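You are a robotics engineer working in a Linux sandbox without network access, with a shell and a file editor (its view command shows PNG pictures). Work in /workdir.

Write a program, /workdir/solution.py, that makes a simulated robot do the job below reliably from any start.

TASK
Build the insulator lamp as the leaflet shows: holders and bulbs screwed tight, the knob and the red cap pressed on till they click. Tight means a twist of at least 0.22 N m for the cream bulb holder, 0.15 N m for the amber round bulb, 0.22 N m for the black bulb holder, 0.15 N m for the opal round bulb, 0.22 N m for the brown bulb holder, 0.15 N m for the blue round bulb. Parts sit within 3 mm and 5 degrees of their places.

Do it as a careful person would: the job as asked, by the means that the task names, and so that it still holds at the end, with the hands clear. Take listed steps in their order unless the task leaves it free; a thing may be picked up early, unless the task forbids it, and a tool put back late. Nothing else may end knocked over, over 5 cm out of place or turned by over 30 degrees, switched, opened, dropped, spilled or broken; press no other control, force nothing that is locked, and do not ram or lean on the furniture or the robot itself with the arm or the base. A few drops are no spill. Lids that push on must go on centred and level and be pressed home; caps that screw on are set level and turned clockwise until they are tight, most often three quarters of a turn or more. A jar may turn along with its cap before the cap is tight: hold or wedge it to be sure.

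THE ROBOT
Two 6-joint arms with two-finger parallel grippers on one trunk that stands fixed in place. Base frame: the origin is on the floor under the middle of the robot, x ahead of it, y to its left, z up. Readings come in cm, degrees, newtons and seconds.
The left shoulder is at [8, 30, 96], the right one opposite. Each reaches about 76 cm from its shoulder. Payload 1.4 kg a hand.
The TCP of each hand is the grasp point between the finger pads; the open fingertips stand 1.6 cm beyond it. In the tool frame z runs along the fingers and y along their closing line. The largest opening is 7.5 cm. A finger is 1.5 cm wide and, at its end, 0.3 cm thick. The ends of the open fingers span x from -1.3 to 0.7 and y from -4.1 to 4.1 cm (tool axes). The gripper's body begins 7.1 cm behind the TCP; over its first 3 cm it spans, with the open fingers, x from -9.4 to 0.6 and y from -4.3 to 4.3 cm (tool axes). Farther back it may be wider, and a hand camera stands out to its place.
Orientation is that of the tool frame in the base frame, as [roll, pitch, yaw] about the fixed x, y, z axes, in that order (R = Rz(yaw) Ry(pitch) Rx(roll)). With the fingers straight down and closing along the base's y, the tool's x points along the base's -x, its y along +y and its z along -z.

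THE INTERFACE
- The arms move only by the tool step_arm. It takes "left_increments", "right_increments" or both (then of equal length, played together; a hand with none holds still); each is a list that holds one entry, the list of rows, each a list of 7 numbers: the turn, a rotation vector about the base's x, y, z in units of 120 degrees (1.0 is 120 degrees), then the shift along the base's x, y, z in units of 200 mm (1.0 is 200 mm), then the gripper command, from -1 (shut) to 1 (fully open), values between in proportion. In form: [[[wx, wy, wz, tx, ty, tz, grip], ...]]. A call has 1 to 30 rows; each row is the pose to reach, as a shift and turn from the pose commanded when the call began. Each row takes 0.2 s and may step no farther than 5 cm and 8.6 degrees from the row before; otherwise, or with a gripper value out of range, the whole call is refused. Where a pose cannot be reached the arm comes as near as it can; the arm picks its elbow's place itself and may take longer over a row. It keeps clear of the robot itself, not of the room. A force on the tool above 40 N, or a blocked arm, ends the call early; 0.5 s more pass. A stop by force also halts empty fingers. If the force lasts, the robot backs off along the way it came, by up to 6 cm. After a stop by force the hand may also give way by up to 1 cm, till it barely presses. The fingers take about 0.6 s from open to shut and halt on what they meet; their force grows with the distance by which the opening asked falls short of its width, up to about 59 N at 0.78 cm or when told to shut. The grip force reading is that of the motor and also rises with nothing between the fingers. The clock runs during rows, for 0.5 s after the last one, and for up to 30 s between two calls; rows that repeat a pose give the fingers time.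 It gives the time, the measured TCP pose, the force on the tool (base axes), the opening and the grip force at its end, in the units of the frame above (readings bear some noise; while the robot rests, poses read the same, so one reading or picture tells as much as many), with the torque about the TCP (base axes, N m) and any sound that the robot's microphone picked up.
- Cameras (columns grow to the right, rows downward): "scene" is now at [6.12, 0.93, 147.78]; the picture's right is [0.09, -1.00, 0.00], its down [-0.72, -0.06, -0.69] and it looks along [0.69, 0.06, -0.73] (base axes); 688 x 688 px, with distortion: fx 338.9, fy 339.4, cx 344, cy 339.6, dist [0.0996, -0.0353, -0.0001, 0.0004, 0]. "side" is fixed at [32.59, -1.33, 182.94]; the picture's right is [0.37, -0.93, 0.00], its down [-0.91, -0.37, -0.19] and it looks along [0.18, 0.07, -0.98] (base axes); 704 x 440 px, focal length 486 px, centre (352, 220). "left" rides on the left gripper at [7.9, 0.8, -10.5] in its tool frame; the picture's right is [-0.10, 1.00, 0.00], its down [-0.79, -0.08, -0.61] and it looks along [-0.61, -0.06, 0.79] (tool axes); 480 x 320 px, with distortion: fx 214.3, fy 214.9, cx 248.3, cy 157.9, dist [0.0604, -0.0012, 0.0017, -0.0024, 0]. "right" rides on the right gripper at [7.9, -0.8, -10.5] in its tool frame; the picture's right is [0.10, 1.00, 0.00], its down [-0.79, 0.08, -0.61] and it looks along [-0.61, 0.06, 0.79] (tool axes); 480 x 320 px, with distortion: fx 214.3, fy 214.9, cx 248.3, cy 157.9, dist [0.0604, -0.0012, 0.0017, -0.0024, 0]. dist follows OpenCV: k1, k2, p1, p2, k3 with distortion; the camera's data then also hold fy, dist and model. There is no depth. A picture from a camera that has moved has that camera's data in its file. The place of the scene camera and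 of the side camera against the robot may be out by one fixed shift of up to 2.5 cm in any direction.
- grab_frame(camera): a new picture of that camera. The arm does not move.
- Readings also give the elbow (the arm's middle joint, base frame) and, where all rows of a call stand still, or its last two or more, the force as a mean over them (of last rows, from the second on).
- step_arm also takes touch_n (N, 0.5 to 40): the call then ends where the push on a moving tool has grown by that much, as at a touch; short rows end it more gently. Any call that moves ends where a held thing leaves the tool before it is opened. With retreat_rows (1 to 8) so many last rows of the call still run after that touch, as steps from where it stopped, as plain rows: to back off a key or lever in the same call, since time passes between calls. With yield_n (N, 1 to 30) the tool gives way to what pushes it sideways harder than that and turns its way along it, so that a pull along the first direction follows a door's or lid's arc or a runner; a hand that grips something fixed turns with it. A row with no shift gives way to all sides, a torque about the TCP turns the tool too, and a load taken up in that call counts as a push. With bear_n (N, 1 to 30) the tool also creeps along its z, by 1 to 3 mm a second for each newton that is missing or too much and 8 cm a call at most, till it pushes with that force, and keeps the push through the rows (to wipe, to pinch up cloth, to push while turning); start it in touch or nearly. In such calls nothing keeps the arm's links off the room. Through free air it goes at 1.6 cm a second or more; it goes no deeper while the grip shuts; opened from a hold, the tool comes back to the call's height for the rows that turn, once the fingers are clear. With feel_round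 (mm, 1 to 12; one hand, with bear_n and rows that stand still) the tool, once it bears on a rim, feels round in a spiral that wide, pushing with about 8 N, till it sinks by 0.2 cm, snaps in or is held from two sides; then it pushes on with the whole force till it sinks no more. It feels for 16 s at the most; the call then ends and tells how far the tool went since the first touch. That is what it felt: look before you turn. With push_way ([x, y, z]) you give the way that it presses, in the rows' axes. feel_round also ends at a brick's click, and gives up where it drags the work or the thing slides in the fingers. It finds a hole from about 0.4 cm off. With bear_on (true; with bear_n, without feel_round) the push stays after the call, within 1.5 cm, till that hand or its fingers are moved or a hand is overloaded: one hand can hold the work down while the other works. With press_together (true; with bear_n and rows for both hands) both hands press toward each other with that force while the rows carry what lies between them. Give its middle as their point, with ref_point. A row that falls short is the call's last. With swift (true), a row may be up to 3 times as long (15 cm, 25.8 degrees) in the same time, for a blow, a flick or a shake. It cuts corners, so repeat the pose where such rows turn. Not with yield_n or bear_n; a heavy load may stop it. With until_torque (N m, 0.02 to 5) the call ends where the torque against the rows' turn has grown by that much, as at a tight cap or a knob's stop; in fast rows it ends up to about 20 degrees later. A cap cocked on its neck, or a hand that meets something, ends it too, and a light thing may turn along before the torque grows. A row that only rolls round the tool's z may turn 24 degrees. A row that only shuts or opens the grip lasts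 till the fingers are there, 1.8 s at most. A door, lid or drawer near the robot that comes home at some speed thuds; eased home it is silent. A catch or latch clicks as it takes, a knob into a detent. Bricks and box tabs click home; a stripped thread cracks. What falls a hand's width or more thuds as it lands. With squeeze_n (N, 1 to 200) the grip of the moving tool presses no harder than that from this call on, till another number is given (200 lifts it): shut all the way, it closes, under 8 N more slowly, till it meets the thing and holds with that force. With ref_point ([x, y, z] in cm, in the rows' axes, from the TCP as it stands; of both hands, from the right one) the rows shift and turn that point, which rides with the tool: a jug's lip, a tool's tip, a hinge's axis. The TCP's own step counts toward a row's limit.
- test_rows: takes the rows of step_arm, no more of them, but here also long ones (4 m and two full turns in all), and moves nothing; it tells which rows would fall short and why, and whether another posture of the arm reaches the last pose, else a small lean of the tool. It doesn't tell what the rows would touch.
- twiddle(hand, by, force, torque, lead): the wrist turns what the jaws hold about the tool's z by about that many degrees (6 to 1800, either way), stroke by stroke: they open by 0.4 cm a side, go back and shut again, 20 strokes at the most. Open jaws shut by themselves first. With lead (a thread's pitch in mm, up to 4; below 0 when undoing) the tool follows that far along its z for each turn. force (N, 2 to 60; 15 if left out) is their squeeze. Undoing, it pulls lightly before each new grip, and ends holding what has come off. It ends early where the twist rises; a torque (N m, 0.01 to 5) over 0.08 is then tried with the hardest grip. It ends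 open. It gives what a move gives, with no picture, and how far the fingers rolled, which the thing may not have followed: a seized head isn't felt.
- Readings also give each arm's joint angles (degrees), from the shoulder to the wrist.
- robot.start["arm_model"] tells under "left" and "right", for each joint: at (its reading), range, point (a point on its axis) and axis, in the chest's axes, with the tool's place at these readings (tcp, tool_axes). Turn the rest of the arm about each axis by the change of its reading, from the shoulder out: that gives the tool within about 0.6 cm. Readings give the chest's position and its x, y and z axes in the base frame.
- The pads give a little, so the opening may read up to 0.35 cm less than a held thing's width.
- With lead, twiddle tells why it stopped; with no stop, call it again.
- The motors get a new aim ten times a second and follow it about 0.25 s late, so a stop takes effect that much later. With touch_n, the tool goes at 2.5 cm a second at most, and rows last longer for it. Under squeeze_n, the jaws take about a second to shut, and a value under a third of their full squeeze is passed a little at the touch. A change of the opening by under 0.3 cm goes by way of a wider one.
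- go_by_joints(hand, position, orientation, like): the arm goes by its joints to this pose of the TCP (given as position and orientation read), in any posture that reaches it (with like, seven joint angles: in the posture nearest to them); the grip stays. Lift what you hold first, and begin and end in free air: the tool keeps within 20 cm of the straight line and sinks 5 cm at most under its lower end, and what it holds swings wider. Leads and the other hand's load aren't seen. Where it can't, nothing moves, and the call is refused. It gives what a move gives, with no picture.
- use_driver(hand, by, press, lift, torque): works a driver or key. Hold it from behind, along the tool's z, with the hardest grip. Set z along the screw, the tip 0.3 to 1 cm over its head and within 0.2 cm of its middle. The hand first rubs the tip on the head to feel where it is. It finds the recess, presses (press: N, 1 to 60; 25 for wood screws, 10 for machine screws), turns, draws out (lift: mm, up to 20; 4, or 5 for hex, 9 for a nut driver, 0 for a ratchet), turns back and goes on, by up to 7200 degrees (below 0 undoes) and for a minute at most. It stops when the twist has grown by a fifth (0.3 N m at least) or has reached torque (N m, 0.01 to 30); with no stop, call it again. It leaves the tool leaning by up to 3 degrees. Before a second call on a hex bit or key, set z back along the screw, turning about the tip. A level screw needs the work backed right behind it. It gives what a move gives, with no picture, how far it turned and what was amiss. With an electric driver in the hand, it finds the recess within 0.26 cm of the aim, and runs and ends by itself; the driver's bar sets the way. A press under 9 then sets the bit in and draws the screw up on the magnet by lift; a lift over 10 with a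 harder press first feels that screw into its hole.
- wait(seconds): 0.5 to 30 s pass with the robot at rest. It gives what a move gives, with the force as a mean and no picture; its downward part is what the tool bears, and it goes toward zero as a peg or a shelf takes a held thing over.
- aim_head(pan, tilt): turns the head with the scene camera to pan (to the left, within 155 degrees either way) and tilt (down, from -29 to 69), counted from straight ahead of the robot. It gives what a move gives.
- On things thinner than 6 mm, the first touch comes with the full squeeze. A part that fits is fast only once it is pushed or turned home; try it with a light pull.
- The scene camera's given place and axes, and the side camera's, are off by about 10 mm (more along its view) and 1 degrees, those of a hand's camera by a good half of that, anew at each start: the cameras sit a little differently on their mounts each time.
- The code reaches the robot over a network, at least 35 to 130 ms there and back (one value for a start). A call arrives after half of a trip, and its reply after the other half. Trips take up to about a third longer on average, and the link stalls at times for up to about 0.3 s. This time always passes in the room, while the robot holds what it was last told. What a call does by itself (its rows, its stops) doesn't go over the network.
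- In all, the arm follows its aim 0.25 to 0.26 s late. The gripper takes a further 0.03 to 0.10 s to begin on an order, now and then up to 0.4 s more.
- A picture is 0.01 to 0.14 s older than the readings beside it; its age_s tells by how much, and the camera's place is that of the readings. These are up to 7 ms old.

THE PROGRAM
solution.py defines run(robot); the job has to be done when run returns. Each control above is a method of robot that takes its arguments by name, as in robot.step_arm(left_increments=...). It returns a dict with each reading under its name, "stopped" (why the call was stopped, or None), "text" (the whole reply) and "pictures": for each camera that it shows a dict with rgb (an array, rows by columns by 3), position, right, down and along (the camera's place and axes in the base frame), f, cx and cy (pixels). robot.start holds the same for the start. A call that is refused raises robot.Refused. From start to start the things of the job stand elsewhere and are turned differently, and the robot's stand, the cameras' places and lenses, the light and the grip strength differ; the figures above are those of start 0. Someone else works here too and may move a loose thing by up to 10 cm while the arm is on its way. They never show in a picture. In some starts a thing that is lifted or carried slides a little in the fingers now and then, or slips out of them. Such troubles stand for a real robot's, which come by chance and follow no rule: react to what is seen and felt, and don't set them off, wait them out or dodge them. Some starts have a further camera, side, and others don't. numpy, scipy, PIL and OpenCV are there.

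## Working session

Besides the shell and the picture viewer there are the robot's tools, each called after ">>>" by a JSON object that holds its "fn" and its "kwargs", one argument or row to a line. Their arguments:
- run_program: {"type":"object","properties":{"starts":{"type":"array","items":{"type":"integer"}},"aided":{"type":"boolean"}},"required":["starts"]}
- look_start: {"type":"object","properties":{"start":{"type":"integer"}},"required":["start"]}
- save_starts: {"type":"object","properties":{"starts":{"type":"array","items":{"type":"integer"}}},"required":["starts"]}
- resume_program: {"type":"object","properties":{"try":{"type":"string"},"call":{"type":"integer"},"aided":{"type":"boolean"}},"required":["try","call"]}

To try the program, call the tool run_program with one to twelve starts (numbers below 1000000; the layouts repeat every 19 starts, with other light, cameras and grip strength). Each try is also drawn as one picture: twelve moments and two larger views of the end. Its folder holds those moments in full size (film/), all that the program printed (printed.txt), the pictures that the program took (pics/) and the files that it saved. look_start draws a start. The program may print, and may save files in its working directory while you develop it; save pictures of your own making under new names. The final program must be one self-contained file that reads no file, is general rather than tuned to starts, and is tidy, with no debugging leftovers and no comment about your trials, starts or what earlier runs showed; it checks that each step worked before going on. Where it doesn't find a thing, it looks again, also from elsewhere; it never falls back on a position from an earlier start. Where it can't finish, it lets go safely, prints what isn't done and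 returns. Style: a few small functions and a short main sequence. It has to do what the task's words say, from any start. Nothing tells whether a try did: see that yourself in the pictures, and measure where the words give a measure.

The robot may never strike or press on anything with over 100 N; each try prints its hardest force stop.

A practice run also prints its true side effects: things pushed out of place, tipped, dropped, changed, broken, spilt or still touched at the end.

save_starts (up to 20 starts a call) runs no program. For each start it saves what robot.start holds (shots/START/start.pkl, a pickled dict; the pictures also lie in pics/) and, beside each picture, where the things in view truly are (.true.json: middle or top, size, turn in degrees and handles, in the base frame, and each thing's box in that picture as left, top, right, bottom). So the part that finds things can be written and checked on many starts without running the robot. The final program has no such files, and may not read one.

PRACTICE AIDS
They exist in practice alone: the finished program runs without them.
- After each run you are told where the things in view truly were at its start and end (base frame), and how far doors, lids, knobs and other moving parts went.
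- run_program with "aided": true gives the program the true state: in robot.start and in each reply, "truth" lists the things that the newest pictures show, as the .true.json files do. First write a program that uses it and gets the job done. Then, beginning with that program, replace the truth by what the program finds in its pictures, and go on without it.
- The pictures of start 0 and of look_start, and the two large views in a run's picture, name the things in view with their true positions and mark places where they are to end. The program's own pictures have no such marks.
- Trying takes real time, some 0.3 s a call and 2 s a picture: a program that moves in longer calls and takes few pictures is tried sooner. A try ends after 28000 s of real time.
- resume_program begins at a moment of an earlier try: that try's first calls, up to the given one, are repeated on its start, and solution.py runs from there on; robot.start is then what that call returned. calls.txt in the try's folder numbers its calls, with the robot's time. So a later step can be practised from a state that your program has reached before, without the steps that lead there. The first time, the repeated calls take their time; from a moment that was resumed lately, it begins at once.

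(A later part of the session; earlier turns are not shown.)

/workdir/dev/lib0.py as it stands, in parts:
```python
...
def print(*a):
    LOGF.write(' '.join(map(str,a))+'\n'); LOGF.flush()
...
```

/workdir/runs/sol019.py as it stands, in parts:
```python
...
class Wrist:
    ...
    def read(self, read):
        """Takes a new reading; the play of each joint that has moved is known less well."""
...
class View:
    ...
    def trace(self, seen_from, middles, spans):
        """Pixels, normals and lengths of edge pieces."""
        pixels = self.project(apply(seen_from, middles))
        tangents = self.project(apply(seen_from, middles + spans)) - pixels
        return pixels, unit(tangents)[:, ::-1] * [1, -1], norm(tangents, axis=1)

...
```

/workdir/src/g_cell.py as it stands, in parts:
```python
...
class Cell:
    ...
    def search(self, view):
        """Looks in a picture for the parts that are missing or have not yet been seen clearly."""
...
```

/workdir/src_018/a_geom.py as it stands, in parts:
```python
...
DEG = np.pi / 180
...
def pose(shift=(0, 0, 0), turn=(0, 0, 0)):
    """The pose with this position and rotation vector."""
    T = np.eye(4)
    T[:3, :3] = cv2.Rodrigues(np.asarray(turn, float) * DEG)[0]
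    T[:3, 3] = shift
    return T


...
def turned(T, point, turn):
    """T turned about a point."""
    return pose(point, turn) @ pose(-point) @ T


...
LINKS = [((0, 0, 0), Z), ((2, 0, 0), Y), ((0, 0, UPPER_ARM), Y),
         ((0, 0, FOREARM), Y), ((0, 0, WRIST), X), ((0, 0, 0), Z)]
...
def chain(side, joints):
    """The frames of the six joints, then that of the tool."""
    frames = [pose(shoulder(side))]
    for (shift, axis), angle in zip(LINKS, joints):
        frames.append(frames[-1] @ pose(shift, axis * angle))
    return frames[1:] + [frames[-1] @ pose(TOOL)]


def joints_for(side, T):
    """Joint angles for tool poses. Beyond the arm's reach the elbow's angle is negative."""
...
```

```bash
cd /workdir; for s in 145 146; do tail -8 runs/019_start$s/dbg.txt | cut -c1-200; done; for s in 143 141; do echo == $s; grep "SHIFT\|drag\|base now\|TROUBLE" runs/019_start$s/dbg.txt | cut -c1-175 | head -85; done
```

```text
lookout 10 0.75
lookout 7 0.72
CHECKPOINT 0 call 31 clock 74.5
Traceback (most recent call last):
  File "solution.py", line 1976, in run
    s1=min(ok,key=lambda s:norm(s[:2]-WANT[key])); s2=max(ok,key=lambda s:norm(s-s1)+norm(s))
ValueError: min() iterable argument is empty

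lookout 12 0.75
lookout 6 0.74
CHECKPOINT 0 call 31 clock 71.6
Traceback (most recent call last):
  File "solution.py", line 1976, in run
    s1=min(ok,key=lambda s:norm(s[:2]-WANT[key])); s2=max(ok,key=lambda s:norm(s-s1)+norm(s))
ValueError: min() iterable argument is empty

== 143
SHIFT [ 1.04 -3.86  0.  ] [-0.   -0.    2.85] left cost 0.12 tilt 35 yaw -22 4.433867331559201 [40.62 18.24 74.  ]
   drag 0.00 [0. 0. 3.] [0.06 0.02 0.1 ] [-0.03 -0.09  0.1 ] #39 t88 F[ 2.   0.6 -1.5] T[-0.02 -0.03 -0.06] w0.95 g46.7
   drag 0.18 [-0.18 -0.05  6.  ] [ 0.05 -0.08  0.14] [0.35 0.33 0.59] #40 t89 F[ 1.7  4.2 -6.2] T[-0.33  0.13 -0.12] w0.95 g47.2
   drag 0.36 [ 0.26 -1.85  9.  ] [ 0.1  -0.25  0.19] [0.33 1.36 1.54] #41 t90 F[ 1.1  6.3 -9.9] T[-0.51  0.06 -0.09] w0.95 g47.6
   drag 0.36 [ 1.13 -5.15 10.  ] [ 0.14 -0.35  0.28] [0.43 1.33 1.79] #42 t90 F[ 2.2  9.2 -9.4] T[-0.56  0.23 -0.11] w0.95 g48.1
   drag 0.36 [ 1.87 -8.13 10.  ] [ 0.02 -0.88  0.27] [0.01 1.5  1.25] #43 t91 F[-1.8 10.6 -6.2] T[-0.27 -0.13 -0.06] w0.95 g46.9
   drag 0.53 [ 2.96 -9.52 10.  ] [ 0.04 -1.52  0.3 ] [0.22 2.09 1.19] #44 t92 F[  0.4   7.6 -16.1] T[-0.04 -0.07 -0.12] w0.95 g47.2
   drag 0.71 [  4.57 -11.02  10.  ] [ 0.11 -2.42  0.35] [0.35 2.49 0.43] #45 t93 F[-5.4 11.6  5.5] T[ 0.3  -0.12  0.01] w0.95 g47.8
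   drag 0.89 [  6.55 -11.84  10.  ] [ 0.15 -3.47  0.42] [ 0.54  2.76 -0.47] #46 t94 F[  1.8   7.6 -11. ] T[ 0.08  0.13 -0.06] w0.95 g47.4
   drag 0.89 [  8.98 -11.52  10.  ] [ 0.18 -3.6   0.42] [ 0.66  2.71 -1.16] #47 t95 F[ -2.3   5.8 -13.6] T[ 0.28 -0.17  0.06] w0.95 g46.8
TROUBLE stopped in row 1 (left hand): the arm was blocked; the commanded pose is now the measured one 
SHIFT [ 1.14 -0.46  0.  ] [-0.    0.   -0.08] left cost 0.10 tilt 35 yaw -25 4.433867331559201 [40.51 14.84 74.  ]
   drag 0.00 [0. 0. 3.] [ 0.02 -0.01  0.06] [-0.13 -0.05 -0.16] #61 t120 F[-0.3 -0.2 -3.7] T[-0.18 -0.15 -0.07] w0.95 g49.0
   drag 0.55 [-0.06  0.04  6.  ] [0.14 0.1  0.09] [0.17 0.93 0.43] #62 t120 F[-2.8  2.3 -3.5] T[-0.1  -0.25 -0.08] w0.95 g49.8
   drag 1.00 [ 1.52 -0.87  9.  ] [0.19 0.05 0.17] [0.67 1.82 1.53] #63 t121 F[-1.1  1.7 -6.7] T[ 0.16 -0.03 -0.06] w0.95 g49.4
   drag 1.00 [ 4.56 -2.12 10.  ] [ 0.22 -0.    0.24] [0.86 1.85 1.44] #64 t122 F[ -3.2   2.2 -14.1] T[-0.13 -0.2  -0.17] w0.95 g49.6
   drag 1.00 [ 7.51 -3.21 10.  ] [0.31 0.09 0.25] [1.26 2.55 1.7 ] #65 t123 F[ -4.2   2.1 -11.4] T[ 0.05 -0.13 -0.09] w0.95 g49.7
   drag 1.00 [10.22 -4.56 10.  ] [0.39 0.1  0.28] [1.27 2.55 1.9 ] #66 t124 F[-7.7  3.7 -9.9] T[ 0.02 -0.4  -0.11] w0.95 g50.0
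   drag 1.00 [12.68 -5.97 10.  ] [ 0.36 -0.    0.34] [1.31 2.64 1.7 ] #67 t124 F[ -4.9   1.  -15.5] T[ 0.09 -0.35 -0.1 ] w0.95 g49.2
   drag 1.00 [15.23 -7.07 10.  ] [0.52 0.1  0.44] [1.28 2.55 2.1 ] #68 t125 F[ -1.3   0.8 -18.7] T[ 0.24 -0.07 -0.09] w0.95 g49.3
   drag 1.00 [17.31 -8.47 10.  ] [ 0.95 -0.07  0.49] [1.41 1.96 2.42] #69 t126 F[ -3.1   1.7 -20. ] T[-0.07 -0.14 -0.08] w0.95 g49.5
   base now [41.18 14.82 74.  ] [-0.    0.    1.87] err[-0.32  0.12 -4.97] tilt 0 z 74.0 base err[-0.32  0.12]
SHIFT [-0.56  3.42  0.  ] [-0.    0.    1.87] left cost 0.11 tilt 35 yaw -23 4.433867331559201 [41.18 14.82 74.  ]
   drag 0.00 [0. 0. 3.] [ 0.05 -0.    0.07] [ 0.03 -0.12 -0.04] #84 t154 F[ 2.3  0.  -4.5] T[-0.07 -0.04 -0.03] w0.95 g48.1
   drag 0.20 [-0.15  0.    6.  ] [0.15 0.2  0.2 ] [-0.13 -0.17 -0.39] #85 t154 F[ 4.9 -5.  -9.3] T[ 0.09 -0.02  0.1 ] w0.95 g47.7
   drag 0.40 [-0.87  1.48  9.  ] [0.17 0.42 0.2 ] [-0.24 -0.56 -1.27] #86 t155 F[  4.6  -7.3 -10.3] T[ 0.43  0.   -0.02] w0.95 g47.7
   drag 0.40 [-1.92  4.39 10.  ] [0.1  0.63 0.14] [-0.08 -0.73 -1.3 ] #87 t156 F[  2.3  -8.  -10.3] T[ 0.17 -0.13  0.01] w0.95 g47.3
   drag 0.40 [-2.75  6.67 10.  ] [0.06 0.7  0.13] [-0.13 -0.61 -1.35] #88 t157 F[  3.1 -10.1  -8.5] T[ 0.33  0.09 -0.04] w0.95 g47.2
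   drag 0.60 [-3.45  8.73 10.  ] [-0.14  1.47  0.07] [ 0.02 -0.9  -1.12] #89 t158 F[ -0.3 -10.2  -5.4] T[ 0.18  0.06 -0.08] w0.95 g47.6
   drag 0.80 [-3.82 10.58 10.  ] [-0.23  2.19  0.09] [ 0.08 -0.95 -1.09] #90 t159 F[  1.2 -11.3  -4.1] T[ 0.13  0.03 -0.13] w0.95 g47.8
   drag 1.00 [-4.19 12.35 10.  ] [-0.37  3.27  0.1 ] [ 0.24 -0.83 -0.28] #91 t160 F[  1.8 -10.3  -2. ] T[-0.18  0.32 -0.06] w0.95 g47.9
   drag 1.00 [-4.42 12.96 10.  ] [-0.38  3.27  0.07] [ 0.2  -0.7  -0.33] #92 t160 F[  1.8 -12.9  -5.5] T[ 0.04 -0.03 -0.04] w0.92 g47.8
   base now [40.75 17.3  74.  ] [0.   0.   4.47] err[-0.25  0.2  -4.97] tilt 0 z 74.0 base err[-0.25  0.2 ]
SHIFT [-0.13  4.94  0.  ] [0.   0.   4.47] left cost 0.11 tilt 35 yaw -21 4.433867331559201 [40.75 17.3  74.  ]
   drag 0.00 [0. 0. 3.] [0.03 0.07 0.08] [ 0.04 -0.12  0.06] #105 t185 F[-0.6  0.5 -2.4] T[-0.1  -0.16 -0.07] w0.95 g48.4
   drag 0.14 [-0.09 -0.2   6.  ] [0.13 0.19 0.15] [-0.2  -0.16 -1.01] #106 t185 F[ 1.1 -2.6 -9.7] T[ 0.19 -0.09  0.07] w0.95 g47.8
   drag 0.28 [-0.47  1.34  9.  ] [0.14 0.4  0.21] [-0.25 -0.39 -2.74] #107 t186 F[  3.3  -7.8 -10.5] T[ 0.58 -0.1   0.12] w0.95 g47.8
   drag 0.28 [-0.91  4.34 10.  ] [0.17 0.52 0.17] [-0.2  -0.42 -2.78] #108 t187 F[-0.7 -9.1 -8.9] T[ 0.65 -0.1   0.13] w0.95 g48.4
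   drag 0.28 [-1.42  6.98 10.  ] [0.13 0.73 0.15] [ 0.02 -0.72 -2.55] #109 t188 F[  2.9 -10.4  -6.1] T[0.36 0.05 0.14] w0.95 g47.8
   drag 0.42 [-1.81  9.   10.  ] [0.14 1.28 0.12] [-0.   -0.74 -2.69] #110 t189 F[ -0.8 -11.7  -4.7] T[ 0.5  -0.14  0.11] w0.95 g48.1
   drag 0.42 [-2.24 11.45 10.  ] [0.13 1.77 0.12] [ 0.19 -0.82 -2.31] #111 t190 F[ -0.4 -10.5  -6.3] T[-0.18 -0.24 -0.01] w0.92 g48.1
   drag 0.56 [-2.63 12.43 10.  ] [0.2  3.03 0.12] [ 0.42 -0.94 -1.08] #112 t190 F[-0.5 -9.2 -4.2] T[-0.41 -0.09  0.05] w0.92 g47.8
   drag 0.70 [-3.23 11.75 10.  ] [0.18 3.25 0.1 ] [ 0.07 -1.05 -1.99] #113 t191 F[  0.2 -11.7  -5.6] T[ 0.1  -0.13  0.09] w0.92 g47.2
   drag 0.85 [-3.75 12.49 10.  ] [0.12 4.57 0.06] [ 0.46 -0.82 -1.2 ] #114 t192 F[-0.8 -8.9 -2. ] T[-0.33  0.01 -0.07] w0.92 g48.2
   drag 0.99 [-4.12 11.37 10.  ] [0.11 4.75 0.09] [ 0.19 -0.98 -2.04] #115 t193 F[  1.4 -10.6  -5.1] T[-0.03 -0.08 -0.02] w0.92 g48.0
   drag 1.00 [-4.46 11.81 10.  ] [0.11 4.78 0.06] [ 0.11 -0.95 -2.1 ] #116 t194 F[ -0.1 -11.9  -6.7] T[ 0.07 -0.19  0.1 ] w0.92 g47.4
   base now [40.85 21.32 74.  ] [0.   0.   7.58] err[-0.15  0.12 -4.97] tilt 0 z 74.0 base err[-0.15  0.12]
SHIFT [-0.23 -3.08  0.  ] [0.   0.   7.58] left cost 0.12 tilt 35 yaw -17 4.433867331559201 [40.85 21.32 74.  ]
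   drag 0.00 [0. 0. 3.] [ 0.   -0.06  0.07] [-0.   0.  -0.1] #129 t217 F[ 1.  -0.3 -3.4] T[-0.15 -0.08 -0.06] w0.95 g46.9
   drag 0.23 [-0.    0.17  6.  ] [ 0.03 -0.15  0.1 ] [ 0.18  0.27 -0.14] #130 t218 F[-0.2  2.6 -6. ] T[-0.28 -0.1   0.05] w0.95 g47.6
   drag 0.46 [-0.15 -1.49  9.  ] [ 0.03 -0.34  0.18] [0.6  0.67 0.04] #131 t219 F[ 4.2  7.3 -7.3] T[-0.64  0.34 -0.09] w0.95 g47.4
   drag 0.46 [-0.36 -4.65 10.  ] [ 0.07 -0.44  0.25] [0.44 0.63 0.13] #132 t220 F[ 3.4  9.5 -8.2] T[-0.58  0.17 -0.09] w0.95 g47.6
   drag 0.46 [-0.7  -7.53 10.  ] [-0.13 -1.08  0.22] [-0.12  0.91 -0.72] #133 t220 F[ 0.2 10.  -7.4] T[-0.17 -0.09 -0.03] w0.95 g47.5
   drag 0.68 [-0.44 -8.48 10.  ] [-0.23 -1.58  0.25] [-0.07  1.   -1.31] #134 t221 F[ 3.   9.9 -5.5] T[-0.07  0.11  0.05] w0.95 g47.3
   drag 0.91 [  0.06 -10.03  10.  ] [-0.44 -2.46  0.26] [-0.06  1.63 -3.12] #135 t222 F[  0.5  11.1 -11.7] T[-0.3  -0.1  -0.03] w0.95 g47.4
   drag 1.00 [  1.12 -11.05  10.  ] [-0.52 -2.86  0.29] [-0.15  1.76 -4.46] #136 t223 F[ 1.1  9.3 -9.9] T[ 0.23 -0.06  0.12] w0.95 g47.1
   drag 1.00 [  2.39 -11.71  10.  ] [-0.64 -3.34  0.32] [-0.19  1.99 -5.72] #137 t224 F[-2.1  7.9 -9.7] T[ 0.45 -0.29  0.09] w0.92 g46.5
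   drag 1.00 [  4.  -10.9  10. ] [-0.63 -3.29  0.34] [-0.04  1.93 -5.7 ] #138 t225 F[  0.7   6.  -11.6] T[ 0.36 -0.26  0.08] w0.92 g46.8
   drag 1.00 [  5.59 -10.27  10.  ] [-0.62 -3.25  0.35] [ 0.13  1.98 -5.79] #139 t226 F[  1.1   5.4 -13.3] T[ 0.32 -0.01  0.08] w0.92 g47.1
   drag 1.00 [ 7.15 -9.75 10.  ] [-0.68 -3.41  0.36] [ 0.28  2.23 -6.53] #140 t226 F[-5.4  6.4 -9.1] T[ 0.15 -0.47 -0.01] w0.92 g46.7
   drag 1.00 [ 8.89 -8.75 10.  ] [-0.66 -3.36  0.4 ] [ 0.53  2.46 -6.62] #141 t227 F[ -3.2   3.9 -12.1] T[ 0.16 -0.37  0.04] w0.92 g46.8
   drag 1.00 [10.58 -7.9  10.  ] [-0.63 -3.3   0.41] [ 0.63  2.53 -6.66] #142 t228 F[ -0.2   2.7 -16.3] T[ 0.19 -0.04  0.02] w0.92 g47.2
   drag 1.00 [12.18 -7.23 10.  ] [-0.6  -3.25  0.42] [ 0.86  2.75 -6.85] #143 t229 F[ -3.6   2.4 -17.8] T[ 0.08 -0.25  0.11] w0.92 g46.8
   drag 1.00 [13.71 -6.7  10.  ] [-0.58 -3.22  0.41] [ 0.94  2.73 -6.8 ] #144 t230 F[ -4.4   1.6 -15.2] T[ 0.07 -0.2  -0.01] w0.92 g46.2
   drag 1.00 [15.17 -6.26 10.  ] [-0.56 -3.14  0.47] [ 1.    2.7  -6.84] #145 t231 F[ -4.5   1.  -19.1] T[-0.06 -0.3  -0.02] w0.92 g46.8
TROUBLE stopped in row 1 (left hand): the arm was blocked; the commanded pose is now the measured one 
SHIFT [0.73 0.06 0.  ] [-0.    0.    4.79] left cost 0.11 tilt 35 yaw -20 4.433867331559201 [39.89 18.18 74.  ]
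   drag 0.00 [0. 0. 3.] [ 0.02 -0.07  0.08] [ 0.   -0.21 -0.14] #159 t255 F[ 0.2  0.2 -2. ] T[-0.1  -0.11 -0.09] w0.95 g47.3
   drag 0.80 [-0.07  0.2   6.  ] [0.14 0.13 0.11] [ 0.22  0.42 -1.8 ] #160 t256 F[-1.9 -0.2 -5.1] T[-0.04 -0.37 -0.14] w0.95 g46.3
   drag 1.00 [ 1.6  -0.13  9.  ] [0.22 0.14 0.19] [ 0.54  1.15 -2.24] #161 t256 F[ -2.1   0.3 -10.7] T[-0.17 -0.36 -0.07] w0.95 g46.9
   drag 1.00 [ 3.55 -0.48 10.  ] [0.22 0.18 0.27] [ 0.54  1.14 -2.14] #162 t257 F[  2.1  -1.  -12.4] T[0.21 0.12 0.04] w0.95 g46.6
   drag 1.00 [ 5.5  -0.95 10.  ] [0.29 0.23 0.29] [ 0.95  1.83 -2.43] #163 t258 F[-1.5  0.1 -8.6] T[-0.1  -0.04 -0.13] w0.92 g46.6
   drag 1.00 [ 7.24 -1.54 10.  ] [0.31 0.23 0.32] [ 0.95  1.83 -2.43] #164 t259 F[ -2.6   0.6 -11.9] T[-0.02 -0.12 -0.1 ] w0.92 g46.6
TROUBLE stopped in row 1 (left hand): the arm was blocked; the commanded pose is now the measured one 
SHIFT [0.85 0.06 0.  ] [-0.    0.    5.03] left cost 0.11 tilt 35 yaw -20 4.433867331559201 [39.77 18.18 74.  ]
   drag 0.00 [0. 0. 3.] [0.07 0.05 0.08] [-0.01  0.    0.  ] #178 t282 F[ 0.  -0.1 -4. ] T[-0.06 -0.12 -0.04] w0.95 g48.6
   drag 0.81 [-0.21 -0.14  6.  ] [0.16 0.1  0.11] [ 0.25  0.72 -1.67] #179 t283 F[-2.8  0.7 -2.5] T[-0.08 -0.22  0.02] w0.92 g48.3
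   drag 1.00 [ 1.41 -0.38  9.  ] [0.23 0.16 0.17] [ 0.51  1.35 -2.31] #180 t284 F[-3.6  0.  -9.6] T[-0.14 -0.29 -0.02] w0.95 g48.5
   drag 1.00 [ 3.3  -0.78 10.  ] [0.22 0.18 0.24] [ 0.7   1.6  -2.26] #181 t285 F[  0.1   0.  -13.8] T[-0.12  0.05 -0.02] w0.92 g47.6
   drag 1.00 [ 5.23 -1.24 10.  ] [0.26 0.2  0.23] [ 0.95  2.04 -2.3 ] #182 t286 F[-4.1  0.7 -9.8] T[ 0.02 -0.11  0.12] w0.92 g47.7
   drag 1.00 [ 7.02 -1.77 10.  ] [0.27 0.25 0.26] [ 0.93  2.04 -2.4 ] #183 t286 F[-5.1 -0.3 -9.8] T[-0.03 -0.34 -0.02] w0.92 g48.1
   drag 1.00 [ 8.78 -2.43 10.  ] [0.32 0.27 0.32] [ 1.19  2.26 -2.39] #184 t287 F[ -0.7  -0.8 -10.6] T[0.18 0.23 0.04] w0.92 g47.5
   drag 1.00 [10.4  -3.17 10.  ] [0.33 0.24 0.35] [ 1.11  2.29 -2.45] #185 t288 F[ -5.1   1.4 -13.5] T[ 0.02 -0.35 -0.07] w0.92 g47.8
   drag 1.00 [11.98 -3.81 10.  ] [0.35 0.23 0.37] [ 1.11  2.29 -2.45] #186 t289 F[ -3.4   0.7 -16.3] T[ 0.06 -0.33 -0.08] w0.92 g48.2
   drag 1.00 [13.51 -4.43 10.  ] [0.37 0.23 0.39] [ 1.11  2.29 -2.55] #187 t290 F[ -4.    0.4 -14.4] T[ 0.14  0.03 -0.09] w0.92 g48.3
== 141
SHIFT [-2.83  2.83  0.  ] [ 0.   -0.    0.05] left cost 0.22 tilt 35 yaw -15 4.433867331559201 [58.26 15.35 74.  ]
   drag 0.00 [0. 0. 3.] [0.08 0.09 0.14] [-0.21 -0.15  0.19] #39 t99 F[ 1.8  1.  -3.2] T[-0.27  0.   -0.06] w0.96 g52.2
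   drag 0.18 [-0.24 -0.28  6.  ] [0.05 0.1  0.15] [-0.39 -0.99 -0.06] #40 t100 F[ 2.6 -1.  -6.2] T[-0.09  0.09 -0.01] w0.96 g53.2
   drag 0.36 [-1.83  0.97  9.  ] [0.08 0.32 0.27] [-0.51 -1.67  0.11] #41 t100 F[ 7.9 -4.4 -9.8] T[0.09 0.06 0.04] w0.96 g53.5
   drag 0.36 [-4.93  3.08 10.  ] [-0.04  0.39  0.21] [-0.48 -2.09 -0.08] #42 t102 F[ 3.1 -3.7 -9.4] T[ 0.05  0.04 -0.08] w0.96 g52.7
   drag 0.36 [-7.68  4.98 10.  ] [-0.09  0.46  0.2 ] [-0.42 -2.41 -0.26] #43 t102 F[ 3.3 -5.4 -7.3] T[ 0.03  0.14 -0.02] w0.96 g53.1
   drag 0.36 [-10.27   6.67  10.  ] [-0.12  0.54  0.15] [-0.39 -2.32 -0.16] #44 t103 F[ 5.2 -6.5 -7.3] T[0.13 0.1  0.07] w0.96 g53.1
   drag 0.36 [-12.78   8.12  10.  ] [-0.11  0.55  0.21] [-0.34 -2.43 -0.2 ] #45 t104 F[ 9.2 -7.9 -5.4] T[ 0.08  0.29 -0.01] w0.96 g52.6
   drag 0.36 [-15.31   9.54  10.  ] [-0.18  0.65  0.17] [-0.3  -2.55 -0.24] #46 t105 F[ 9.2 -9.1 -5.9] T[0.15 0.25 0.  ] w0.96 g53.2
   drag 0.36 [-17.64  10.65  10.  ] [-0.31  0.7   0.05] [-0.2  -2.47 -0.48] #47 t106 F[ 7.  -8.9 -0.4] T[0.05 0.15 0.04] w0.96 g53.1
   base now [58.2  15.36 74.  ] [ 0.   -0.    0.04] err[ 0.2   0.36 -4.97] tilt 0 z 74.0 base err[0.2  0.36]
TROUBLE the base did not get to its place 
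SHIFT [-2.79  2.82  0.  ] [ 0.   -0.    0.04] left cost 0.22 tilt 35 yaw -15 4.433867331559201 [58.22 15.36 74.  ]
   drag 0.00 [0. 0. 3.] [0.05 0.1  0.04] [-0.18 -0.05  0.09] #61 t130 F[-1.9  0.9 -3.6] T[-0.16 -0.2   0.07] w0.96 g52.8
   drag 0.18 [-0.15 -0.3   6.  ] [0.08 0.18 0.14] [-0.53 -0.68  0.17] #62 t131 F[ 4.  -1.2 -6.9] T[ 0.01 -0.01 -0.01] w0.96 g52.7
   drag 0.37 [-1.85  0.68  9.  ] [-0.02  0.3   0.22] [-0.55 -1.81 -0.29] #63 t132 F[ 2.4 -2.4 -8.4] T[0.15 0.19 0.03] w0.96 g52.7
   drag 0.37 [-4.67  2.84 10.  ] [-0.02  0.4   0.26] [-0.43 -1.95 -0.28] #64 t132 F[ 7.8 -5.6 -9.3] T[0.19 0.14 0.08] w0.96 g52.7
   drag 0.37 [-7.5   4.69 10.  ] [-0.05  0.47  0.18] [-0.4  -1.85 -0.37] #65 t133 F[ 7.3 -7.1 -8. ] T[0.16 0.17 0.09] w0.96 g52.6
   drag 0.37 [-10.23   6.33  10.  ] [-0.1   0.54  0.13] [-0.39 -2.06 -0.42] #66 t134 F[ 5.7 -7.  -7.7] T[0.19 0.1  0.11] w0.96 g53.3
   drag 0.37 [-12.82   7.77  10.  ] [-0.19  0.65  0.08] [-0.24 -2.11 -0.4 ] #67 t135 F[ 7.3 -6.8 -5.6] T[-0.04  0.25 -0.05] w0.96 g53.1
   drag 0.37 [-15.14   8.87  10.  ] [-0.21  0.68  0.12] [-0.24 -2.11 -0.4 ] #68 t136 F[10. -8. -7.] T[-0.01  0.18  0.05] w0.96 g52.6
   drag 0.37 [-17.39   9.89  10.  ] [-0.32  0.75  0.03] [-0.21 -2.01 -0.5 ] #69 t136 F[ 8.8 -9.  -0.2] T[0.05 0.13 0.01] w0.96 g53.0
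   base now [58.06 15.57 74.  ] [ 0.   -0.    0.39] err[ 0.26  0.47 -4.97] tilt 0 z 74.0 base err[0.26 0.47]
TROUBLE the base did not get to its place 
SHIFT [-2.64  2.61  0.  ] [ 0.   -0.    0.38] left cost 0.21 tilt 35 yaw -15 4.433867331559201 [58.07 15.56 74.  ]
   drag 0.00 [0. 0. 3.] [0.05 0.03 0.1 ] [-0.06 -0.19  0.1 ] #83 t161 F[ 0.8 -0.1 -1.9] T[-0.26 -0.07 -0.05] w0.96 g53.4
   drag 0.20 [-0.15 -0.09  6.  ] [0.09 0.21 0.23] [-0.43 -1.11 -0.25] #84 t162 F[ 7.4 -2.3 -6.9] T[ 0.04  0.27 -0.02] w0.96 g53.4
   drag 0.39 [-1.87  0.8   9.  ] [0.03 0.29 0.39] [-0.44 -1.94 -0.37] #85 t162 F[ 10.4  -4.5 -10.1] T[0.2  0.16 0.06] w0.96 g53.3
   drag 0.39 [-4.83  2.97 10.  ] [-0.07  0.39  0.34] [-0.41 -2.37 -0.35] #86 t163 F[ 8.5 -5.1 -8.6] T[0.21 0.15 0.07] w0.96 g53.5
   drag 0.39 [-7.5   4.85 10.  ] [-0.13  0.45  0.24] [-0.27 -2.2  -0.39] #87 t164 F[ 5.7 -6.3 -8.9] T[0.14 0.07 0.15] w0.96 g52.4
   drag 0.39 [-9.99  6.55 10.  ] [-0.15  0.5   0.27] [-0.33 -2.39 -0.39] #88 t165 F[ 8.8 -8.  -6. ] T[0.27 0.27 0.05] w0.96 g52.9
   drag 0.39 [-12.42   8.09  10.  ] [-0.17  0.55  0.12] [-0.15 -2.34 -0.37] #89 t166 F[ 5.4 -7.5 -6.2] T[-0.04  0.14  0.  ] w0.96 g53.3
   drag 0.39 [-14.79   9.49  10.  ] [-0.21  0.67  0.17] [-0.17 -2.64 -0.51] #90 t167 F[ 8.1 -8.8 -4.8] T[ 0.11  0.33 -0.02] w0.96 g53.3
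   drag 0.39 [-17.04  10.52  10.  ] [-0.26  0.74  0.1 ] [-0.17 -2.64 -0.51] #91 t167 F[ 7.5 -9.3 -0.3] T[0.   0.21 0.  ] w0.96 g52.9
   base now [57.9  15.73 74.  ] [ 0.   -0.    0.41] err[ 0.2   0.53 -4.97] tilt 0 z 74.0 base err[0.2  0.53]
TROUBLE the base did not get to its place 
SHIFT [-2.48  2.45  0.  ] [ 0.   -0.    0.41] left cost 0.21 tilt 35 yaw -15 4.433867331559201 [57.91 15.73 74.  ]
   drag 0.00 [0. 0. 3.] [ 0.01 -0.01  0.14] [-0.03 -0.1   0.1 ] #106 t192 F[-0.6 -0.2 -3. ] T[-0.21 -0.15  0.01] w0.96 g52.5
   drag 0.21 [-0.03  0.03  6.  ] [0.07 0.13 0.21] [-0.35 -0.62 -0.11] #107 t193 F[ 4.3 -2.4 -6.2] T[0.07 0.09 0.08] w0.96 g53.0
   drag 0.41 [-1.69  1.16  9.  ] [0.01 0.29 0.36] [-0.45 -1.73 -0.43] #108 t194 F[  8.4  -4.9 -10.5] T[0.3  0.13 0.08] w0.96 g53.2
   drag 0.41 [-4.62  3.34 10.  ] [-0.05  0.35  0.37] [-0.36 -1.96 -0.61] #109 t195 F[  9.7  -6.  -11.1] T[ 0.19 -0.01  0.07] w0.96 g53.0
   drag 0.41 [-7.37  5.34 10.  ] [-0.12  0.45  0.29] [-0.29 -1.98 -0.65] #110 t196 F[ 7.2 -7.5 -8.1] T[0.3  0.16 0.1 ] w0.96 g53.2
   drag 0.41 [-9.89  7.04 10.  ] [-0.27  0.6   0.2 ] [-0.07 -1.83 -0.53] #111 t196 F[ 6.8 -6.3 -9.5] T[-0.06  0.04 -0.05] w0.96 g53.3
   drag 0.41 [-11.95   8.29  10.  ] [-0.4   0.91  0.08] [-0.09 -1.62 -0.39] #112 t197 F[ 5.4 -7.  -7.6] T[-0.15  0.05 -0.14] w0.96 g53.2
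   drag 0.62 [-13.63   8.61  10.  ] [-0.96  1.45  0.16] [-0.12 -1.72 -0.18] #113 t198 F[ 8.6 -6.3 -5.7] T[-0.16  0.3  -0.09] w0.96 g53.2
   drag 0.82 [-15.07   8.84  10.  ] [-1.52  1.87  0.07] [-0.03 -1.64 -0.52] #114 t199 F[ 7.8 -7.4 -6.5] T[-0.08  0.08 -0.04] w0.96 g53.1
   drag 1.00 [-16.29   9.34  10.  ] [-1.78  2.16  0.07] [-0.27 -2.08 -0.87] #115 t200 F[ 9.9 -8.3 -0.8] T[-0.03  0.26 -0.08] w0.96 g52.9
   drag 1.00 [-17.97  10.25  10.  ] [-1.84  2.21 -0.  ] [-0.21 -1.89 -0.87] #116 t200 F[ 8.8 -8.9  0. ] T[ 0.01  0.24 -0.05] w0.93 g52.9
   base now [56.14 17.34 74.  ] [ 0.   -0.    4.01] err[ 0.14  0.54 -4.97] tilt 0 z 74.0 base err[0.14 0.54]
SHIFT [ 2.12 -1.99  0.  ] [ 0.   -0.    4.01] left cost 0.16 tilt 35 yaw -11 4.433867331559201 [56.14 17.34 74.  ]
   drag 0.00 [0. 0. 3.] [0.03 0.04 0.06] [-0.15  0.04 -0.01] #130 t225 F[-1.5  0.1 -3.2] T[-0.16 -0.22  0.03] w0.96 g52.9
   drag 0.23 [-0.09 -0.13  6.  ] [ 0.07 -0.11  0.2 ] [ 0.    1.42 -0.11] #131 t226 F[ 3.2  0.7 -5.6] T[-0.01  0.08  0.06] w0.96 g52.4
   drag 0.46 [ 1.26 -1.18  9.  ] [ 0.07 -0.34  0.24] [ 0.32  2.77 -0.41] #132 t226 F[-4.   4.6 -7.9] T[-0.35 -0.19  0.01] w0.96 g52.9
   drag 0.46 [ 4.19 -2.95 10.  ] [ 0.11 -0.4   0.32] [ 0.2   3.   -0.41] #133 t227 F[-5.3  3.7 -9.8] T[-0.29 -0.19  0.01] w0.96 g53.2
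   drag 0.46 [ 6.99 -4.55 10.  ] [ 0.14 -0.44  0.38] [ 0.16  2.81 -0.51] #134 t228 F[-2.4  4.7 -9.6] T[-0.2   0.04 -0.01] w0.96 g52.7
TROUBLE stopped in row 1 (left hand): the arm was blocked; the commanded pose is now the measured one 
SHIFT [ 2.24 -1.94  0.  ] [ 0.   -0.    4.09] left cost 0.16 tilt 35 yaw -11 4.433867331559201 [56.02 17.29 74.  ]
   drag 0.00 [0. 0. 3.] [0.04 0.   0.1 ] [-0.02 -0.1   0.  ] #148 t251 F[-1.1  1.3 -2.9] T[-0.18 -0.18 -0.01] w0.96 g53.2
   drag 0.23 [-0.12 -0.    6.  ] [ 0.04 -0.14  0.17] [ 0.2   1.58 -0.31] #149 t252 F[-3.5  2.7 -7.3] T[-0.21 -0.2   0.05] w0.96 g53.3
   drag 0.46 [ 1.34 -0.97  9.  ] [ 0.08 -0.2   0.25] [ 0.49  2.84 -0.5 ] #150 t253 F[-4.9  3.1 -8.3] T[-0.33 -0.15  0.1 ] w0.96 g52.8
   drag 0.46 [ 4.26 -3.13 10.  ] [ 0.15 -0.26  0.43] [ 0.16  2.51 -0.56] #151 t254 F[-0.5  4.  -9.7] T[-0.14 -0.07  0.01] w0.96 g53.0
   drag 0.46 [ 6.98 -5.1  10.  ] [ 0.16 -0.36  0.42] [ 0.08  2.52 -0.52] #152 t254 F[ -3.4   6.1 -10.5] T[-0.21 -0.13 -0.01] w0.96 g53.3
   drag 0.46 [ 9.66 -6.78 10.  ] [ 0.19 -0.36  0.52] [-0.02  2.45 -0.67] #153 t255 F[ -1.3   5.2 -11.6] T[-0.05  0.16  0.14] w0.96 g52.9
TROUBLE stopped in row 1 (left hand): the arm was blocked; the commanded pose is now the measured one 
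SHIFT [ 2.26 -1.92  0.  ] [ 0.   -0.    4.04] left cost 0.16 tilt 35 yaw -11 4.433867331559201 [55.99 17.27 74.  ]
   drag 0.00 [0. 0. 3.] [ 0.07 -0.07  0.13] [ 0.06 -0.13  0.06] #167 t279 F[ 0.7  0.7 -2.5] T[-0.24 -0.15 -0.06] w0.96 g52.9
   drag 0.25 [-0.22  0.2   6.  ] [ 0.06 -0.19  0.14] [ 0.26  1.   -0.19] #168 t279 F[-4.   1.9 -4.5] T[-0.26 -0.23  0.07] w0.96 g53.0
   drag 0.50 [ 1.3  -0.47  9.  ] [ 0.14 -0.24  0.24] [ 0.45  2.48 -0.39] #169 t280 F[-6.4  4.1 -7. ] T[-0.38 -0.19  0.07] w0.96 g53.3
   drag 0.50 [ 4.3  -2.18 10.  ] [ 0.16 -0.29  0.33] [ 0.42  2.69 -0.44] #170 t281 F[ -4.    3.5 -10.5] T[-0.17 -0.01  0.13] w0.96 g52.6
   drag 0.50 [ 7.24 -3.75 10.  ] [ 0.2  -0.36  0.41] [ 0.26  2.72 -0.45] #171 t282 F[-4.1  4.2 -8. ] T[-0.27  0.07 -0.05] w0.96 g53.0
TROUBLE stopped in row 1 (left hand): the arm was blocked; the commanded pose is now the measured one 
SHIFT [ 2.27 -1.58  0.  ] [ 0.   -0.    3.58] left cost 0.16 tilt 35 yaw -11 4.433867331559201 [55.99 16.93 74.  ]
   drag 0.00 [0. 0. 3.] [ 0.03 -0.07  0.14] [-0.12 -0.18  0.04] #185 t305 F[ 0.   0.6 -2.5] T[-0.22 -0.22 -0.07] w0.96 g52.6
   drag 0.25 [-0.09  0.21  6.  ] [ 0.07 -0.11  0.13] [ 0.12  1.17 -0.21] #186 t306 F[-5.2  3.4 -4. ] T[-0.35 -0.19  0.04] w0.96 g53.1
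   drag 0.50 [ 1.42 -0.67  9.  ] [ 0.11 -0.2   0.27] [ 0.09  2.4  -0.42] #187 t307 F[-5.9  4.  -7.7] T[-0.26 -0.24  0.  ] w0.96 g52.8
   drag 0.50 [ 4.53 -2.46 10.  ] [ 0.18 -0.26  0.41] [ 0.09  2.4  -0.52] #188 t308 F[ -3.4   4.2 -10.1] T[-0.3  -0.04  0.03] w0.96 g53.0
   drag 0.50 [ 7.43 -4.08 10.  ] [ 0.18 -0.31  0.39] [ 0.08  2.7  -0.48] #189 t308 F[ -6.2   5.2 -11.2] T[-0.24 -0.2   0.05] w0.96 g53.0
TROUBLE stopped in row 1 (left hand): the arm was blocked; the commanded pose is now the measured one 
SHIFT [ 2.29 -1.55  0.  ] [ 0.   -0.    3.54] left cost 0.16 tilt 35 yaw -11 4.433867331559201 [55.96 16.9  74.  ]
   drag 0.00 [0. 0. 3.] [ 0.02 -0.09  0.15] [ 0.15  0.25 -0.04] #204 t333 F[ 3.1  0.3 -3. ] T[-0.24  0.27  0.08] w0.96 g53.0
   drag 0.25 [-0.05  0.27  6.  ] [0.16 0.07 0.14] [0.25 1.33 0.05] #205 t334 F[-6.1  2.9 -4.2] T[-0.23 -0.29  0.09] w0.96 g53.2
   drag 0.50 [ 1.21 -1.14  9.  ] [ 0.09 -0.25  0.35] [ 0.16  1.96 -0.41] #206 t335 F[ -0.7   2.3 -12.4] T[-0.3   0.04 -0.07] w0.96 g52.7
   drag 0.50 [ 4.38 -2.8  10.  ] [ 0.15 -0.29  0.46] [ 0.3   2.85 -0.66] #207 t336 F[  1.8   2.  -10. ] T[-0.2   0.26 -0.03] w0.96 g53.2
   drag 0.50 [ 7.39 -4.35 10.  ] [ 0.18 -0.33  0.51] [ 0.27  3.06 -0.71] #208 t337 F[  1.5   2.7 -10.4] T[-0.12  0.07  0.07] w0.96 g53.0
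   drag 0.50 [10.3  -5.75 10.  ] [ 0.2  -0.36  0.45] [ 0.23  3.27 -0.77] #209 t337 F[ -8.6   6.6 -11.7] T[-0.2  -0.16  0.05] w0.96 g53.2
```

```bash
cd /workdir && cat > dev/u23.py <<'EOF'
import pickle,sys,numpy as np
exec(open('/workdir/src/a_geom.py').read())
np.set_printoptions(precision=2,suppress=True,linewidth=200)
def load(d):
    f=open(d+'/trace.pkl','rb'); out=[]
    while True:
        try: out.append(pickle.load(f))
        except EOFError: return out
def rp(r,s): return pose(r[s+'_position'],Rotation.from_euler('xyz',np.array(r[s+'_orientation'])*DEG).as_rotvec()/DEG)
for d in sys.argv[1:]:
    tr=load(d); st=pickle.load(open(d+'/start.pkl','rb')); s='left'; cmd=rp(st,s); D=[]
    for n,k,kw,r,_ in tr:
        if k=='step_arm' and s+'_increments' in kw:
            row=np.array(kw[s+'_increments'][0][-1]); 
            cmd=pose(row[3:6]*20)@turned(cmd,cmd[:3,3],row[:3]*120)
            if r['stopped']: cmd=rp(r,s); continue
            T=rp(r,s); q=joints_for(s,T); qc=joints_for(s,cmd); fr=chain(s,q)
            F=np.array(r[s+'_force']); M=np.array(r[s+'_wrist_torque'])
            tau=np.array([(np.cross(T[:3,3]-Fr[:3,3],F)/100+M)@Fr[:3,:3]@ax for Fr,(_,ax) in zip(fr,LINKS)])
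            if r[s+'_width']<2: D.append((n,*(qc-q),*-tau,*q))
    D=np.array(D); print(d,len(D),'q',D[5,13:])
    for j in range(6):
        A=np.c_[D[:,1+j]*DEG,np.ones(len(D))]; c=np.linalg.lstsq(A,D[:,7+j],rcond=None)[0]
        print(' J',j+1,'K %.1f off %.2f'%tuple(c),'res %.2f'%np.std(A@c-D[:,7+j]),'range',np.ptp(D[:,1+j]).round(1),np.ptp(D[:,7+j]).round(2))
    print(D[:12,:13])
EOF
python dev/u23.py runs/019_start143 runs/019_start141 runs/018_start146
```

```text
runs/019_start143 97 q [-20.81  12.74 117.3   11.56  -0.33  -0.17]
 J 1 K 74.2 off -0.16 res 0.39 range 6.2 8.41
 J 2 K 88.6 off -0.36 res 1.08 range 4.9 8.8
 J 3 K 83.0 off -0.30 res 0.72 range 5.1 9.04
 J 4 K 12.7 off -0.13 res 0.27 range 14.7 3.89
 J 5 K 10.1 off -0.04 res 0.14 range 20.6 3.71
 J 6 K 10.0 off 0.00 res 0.07 range 6.1 1.24
[[ 38.     0.13   0.06  -0.01   0.18   0.09  -0.11  -0.35  -0.25  -0.96  -0.43   0.     0.  ]
 [ 39.     0.08  -0.56  -0.51  -0.39   0.16  -0.06  -0.41  -0.3    0.21   0.21   0.16  -0.1 ]
 [ 40.    -0.63  -0.76  -1.44  -1.53   0.59  -0.48  -1.62  -2.24  -1.85  -0.7    0.4   -0.06]
 [ 41.    -1.82  -1.41  -2.03  -3.86   2.09  -0.73  -2.33  -3.63  -3.34  -1.26   0.59  -0.03]
 [ 42.    -2.29  -1.87  -2.47  -4.92   5.13  -1.24  -3.51  -3.59  -3.33  -1.34   1.01  -0.12]
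 [ 43.    -2.31  -2.2   -2.72  -5.6    7.18  -1.69  -3.52  -2.71  -3.75  -1.67   1.34  -0.33]
 [ 44.    -2.5   -2.33  -2.9   -7.15   8.06  -1.88  -2.68  -6.15  -5.8   -2.26   1.1   -0.41]
 [ 45.    -2.41  -2.66  -3.08  -8.65   8.37  -2.35  -3.39   0.9   -1.89  -1.47   1.7   -0.58]
 [ 46.    -1.81  -3.01  -3.29 -10.07   7.92  -2.31  -2.99  -4.49  -4.12  -1.7    1.23  -0.4 ]
 [ 47.    -1.31  -3.35  -3.81 -10.65   6.08  -1.45  -1.78  -5.64  -5.85  -2.44   0.99  -0.34]
 [ 49.     0.01   0.04  -0.05   0.11  -0.09   0.01   0.01  -0.82  -0.39  -0.12  -0.01  -0.03]
 [ 50.    -0.06   0.01   0.17   0.02  -0.11   0.11  -0.01  -0.22  -0.16  -0.05   0.01  -0.02]]
runs/019_start141 137 q [-15.1   44.06  70.39  27.08   1.43   1.8 ]
 J 1 K 86.0 off -0.25 res 0.43 range 5.3 7.5
 J 2 K 81.7 off -0.23 res 1.25 range 6.0 11.36
 J 3 K 83.0 off -0.18 res 0.91 range 5.8 10.24
 J 4 K 13.6 off -0.11 res 0.45 range 20.1 5.32
 J 5 K 11.3 off 0.00 res 0.12 range 12.4 2.25
 J 6 K 8.3 off -0.01 res 0.07 range 3.1 0.64
[[38.    0.01  0.38 -0.06 -0.26 -0.25  0.03  0.21  0.82  0.19 -0.05 -0.32  0.19]
 [39.   -0.14 -0.62 -0.75 -0.64 -0.38  0.14 -0.74 -1.43 -0.56  0.05  0.    0.04]
 [40.    0.15 -2.36 -0.57 -0.27  0.02  0.23  0.15 -2.99 -1.31 -0.14 -0.12  0.07]
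 [41.    0.69 -3.9   0.3   0.13 -0.65  0.89  1.13 -4.14 -0.67  0.72 -0.24  0.07]
 [42.    1.14 -3.43 -0.35  2.18 -1.77  0.99  1.58 -4.51 -2.03 -0.27 -0.45  0.03]
 [43.    1.53 -2.81 -0.38  3.85 -2.86  1.06  2.39 -3.4  -1.19  0.01 -0.72  0.18]
 [44.    1.82 -2.52  0.22  4.71 -3.75  1.36  2.61 -3.11 -0.49  0.48 -0.67  0.2 ]
 [45.    2.11 -2.14  0.78  5.65 -4.4   1.53  2.85 -1.73  1.34  1.43 -0.85  0.21]
 [46.    2.3  -1.65  0.89  6.96 -5.13  1.64  3.48 -1.92  1.3   1.46 -0.98  0.22]
 [47.    2.45 -1.29  1.03  7.94 -5.66  1.56  3.64  0.82  2.63  1.75 -1.08  0.31]
 [48.    0.3  -0.1   0.14  0.89 -0.73  0.64  0.05 -0.46 -1.04 -0.58 -0.31  0.14]
 [60.    0.06  0.46 -0.31 -0.05  0.33  0.18 -0.36 -0.06  0.37  0.27 -0.07  0.17]]
runs/018_start146 92 q [-21.03  49.72  63.34  40.97   2.83   3.75]
 J 1 K 72.8 off 0.01 res 0.61 range 8.2 11.36
 J 2 K 67.5 off -0.18 res 1.49 range 7.2 9.96
 J 3 K 29.2 off -0.41 res 1.20 range 10.4 6.49
 J 4 K 9.4 off -0.10 res 0.64 range 33.9 6.47
 J 5 K 12.0 off 0.03 res 0.14 range 5.7 1.38
 J 6 K 10.1 off -0.00 res 0.09 range 3.8 0.92
[[ 36.    -0.15   0.16   0.14  -0.26  -0.21   0.08  -0.11   0.14   0.2    0.11   0.04  -0.01]
 [ 37.    -0.18  -0.66   0.05   0.15  -0.17   0.07  -0.69  -0.13  -0.15  -0.07   0.23  -0.03]
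 [ 39.     0.01   0.46  -0.08  -0.02   0.22   0.2    0.76   0.18  -0.1   -0.18  -0.22   0.04]
 [ 41.     0.08   0.28   0.21  -0.53  -0.01   0.02  -0.08   0.11  -0.24  -0.27   0.04   0.01]
 [ 43.     0.18   0.16   0.17  -0.29  -0.06   0.1   -0.32  -0.26   0.63   0.68   0.11  -0.03]
 [ 44.     0.16   0.36   0.35   0.78  -0.26   0.05  -0.08   0.49   0.5    0.25   0.03  -0.01]
 [ 46.     0.06   1.46   0.45   1.52  -0.41   0.1   -0.14   1.86   1.14   0.27   0.01   0.01]
 [ 47.     0.09   2.37   1.16   1.46  -0.42  -0.02   0.07   3.14   1.51   0.07  -0.09   0.03]
 [ 48.     0.07   3.32   1.66   1.46  -0.54   0.11   0.62   3.65   2.26   0.57  -0.22   0.03]
 [ 49.     0.06   0.63   0.56   0.05  -0.33   0.12   0.5    0.35  -0.27  -0.33  -0.25   0.09]
 [ 50.     0.06   0.63   0.56   0.05  -0.33   0.12  -0.16   1.2    0.22  -0.23  -0.09   0.01]
 [168.    -0.21   0.3    0.01  -0.01  -0.24  -0.22  -1.43   0.99   0.13  -0.1    0.2   -0.23]]
```

```bash
cd /workdir && cat > dev/u24.py <<'EOF'
import sys,re,glob,collections
rows=[]
for f in sys.argv[1:]:
    cur=None
    for l in open(f):
        if l.startswith('FIT'):
            m=re.search(r"name='(.*?)'.*tilt (-?\d+)",l); cur=dict(f=f.split('/')[1],name=m[1],tilt=int(m[2]),probes=0,sinks=0,press=0,first=None,last=None); rows.append(cur)
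        elif cur and l.startswith('   probe'): cur['probes']+=1; cur['last']=l.split()[1:]
        elif cur and l.startswith('    sink'): cur['sinks']+=1
        elif cur and l.startswith('    press'): cur['press']+=1
        elif l.startswith(('PICK','TIGHTEN','======')): cur=None
by=collections.defaultdict(list)
for r in rows: by[r['name'].split()[-1]].append(r)
for k,v in by.items():
    print(k,len(v),'probes',sorted(collections.Counter(r['probes'] for r in v).items()),'press',sorted(collections.Counter(r['press'] for r in v).items()) if k in('cap','knob') else '')
print([(r['f'][-3:],r['name'],r['tilt'],r['probes'],r['last']) for r in rows if r['probes']>3])
EOF
python dev/u24.py runs/018_start1{33,34,38,39,42,43,44,45,46,48,51}/dbg.txt;  python dev/u24.py runs/016_start*/dbg.txt; grep -B3 -A3 "    press" runs/018_start138/dbg.txt | cut -c1-200 | head -40
```

```text
cap 13 probes [(1, 13)] press [(2, 1), (3, 7), (4, 3), (9, 2)]
knob 11 probes [(1, 11)] press [(0, 2), (1, 7), (2, 2)]
cup 34 probes [(0, 1), (1, 33)] press 
insulator 44 probes [(1, 44)] press 
sleeve 11 probes [(1, 11)] press 
collar 11 probes [(1, 11)] press 
holder 31 probes [(1, 30), (9, 1)] press 
bulb 31 probes [(0, 2), (1, 29)] press 
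[('142', 'cream holder', 32, 9, ['0', '0.42'])]
cap 13 probes [(0, 1), (1, 12)] press [(0, 1), (3, 7), (4, 5)]
knob 12 probes [(1, 12)] press [(0, 1), (1, 8), (2, 3)]
cup 48 probes [(0, 3), (1, 38), (6, 3), (12, 4)] press 
insulator 52 probes [(0, 4), (1, 48)] press 
sleeve 12 probes [(1, 12)] press 
collar 12 probes [(1, 12)] press 
holder 28 probes [(0, 1), (1, 27)] press 
bulb 25 probes [(0, 3), (1, 22)] press 
[('t40', 'brass cup', 50, 12, ['0.4', '-0.12']), ('t40', 'brass cup', 51, 6, ['-0.6', '0']), ('t40', 'brass cup', 51, 12, ['0.4', '-0.12']), ('t40', 'brass cup', 50, 12, ['0.4', '-0.12']), ('t40', 'brass cup', 63, 6, ['-0.6', '0']), ('t57', 'brass cup', 52, 12, ['0.4', '-0.12']), ('t57', 'brass cup', 53, 6, ['-0.6', '0'])]
   probe -0.15 0
    sink [-0.27  0.08  0.37] out -0.02 r 0.2 [2.6 0.2 0.8] [ 0.12 -0.19]
  held #57 q 0.80/0.80 moved [ 0.02  0.   -0.01] [-0.02  0.17] axis [0.22 0.06]  bb53 n6
    press [-0.18 -0.06  0.17] [0.39 0.02] [-2.19  2.04 -0.04 -0.72 -0.79 -1.98] #58 t170 F[-2.4 -1.1  4.7] T[ 0.01  0.02 -0.01] w1.66 g41.3
   #59 > heard: snap
    press [-0.23 -0.05  0.  ] [0.52 0.01] [-3.44  3.18 -0.12 -1.23 -1.2  -3.27] #59 t172 F[-1.7 -1.7  8.5] T[-0.03 -0.01  0.03] w1.66 g41.5
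    relaxed #60 t173 F[-3.1 -2.2  1.1] T[ 0.03 -0.13 -0.04] w1.66 g41.0
  look #64 q 0.91 m 0.95 s 0.87 [-3.79  5.26  4.3 ]  rc91 bb63 n7
====== 1 Step(name='black knob', peg='dimmer', seat=0.15) real 360
--
    sink [-0.04  0.12  0.22] out 0.04 r 0.2 [ 2.5 -1.5  2.3] [-0.2   0.01]
  held #82 q 0.76/0.76 moved [-0.01  0.    0.01] [0.02 0.01] axis [-0.33  0.04]  bb63 rc98 n6
   #83 > heard: snap
    press [-0.11  0.09 -0.04] [ 0.15 -0.05] [ 1.82  2.66 -0.15 -1.07  0.59 -1.65] #83 t217 F[-1.6  1.   3.5] T[-0.08 -0.12  0.01] w2.46 g45.8
    relaxed #84 t218 F[ 0.1 -1.   2.5] T[-0.09 -0.02  0.02] w2.46 g45.4
  look #88 q 0.86 m 0.87 s 1.00 [-3.78 -5.22  4.4 ]  bk86 bb77 n7
====== 2 Step(name='brass cup', peg='short rod', seat=0) real 442
```

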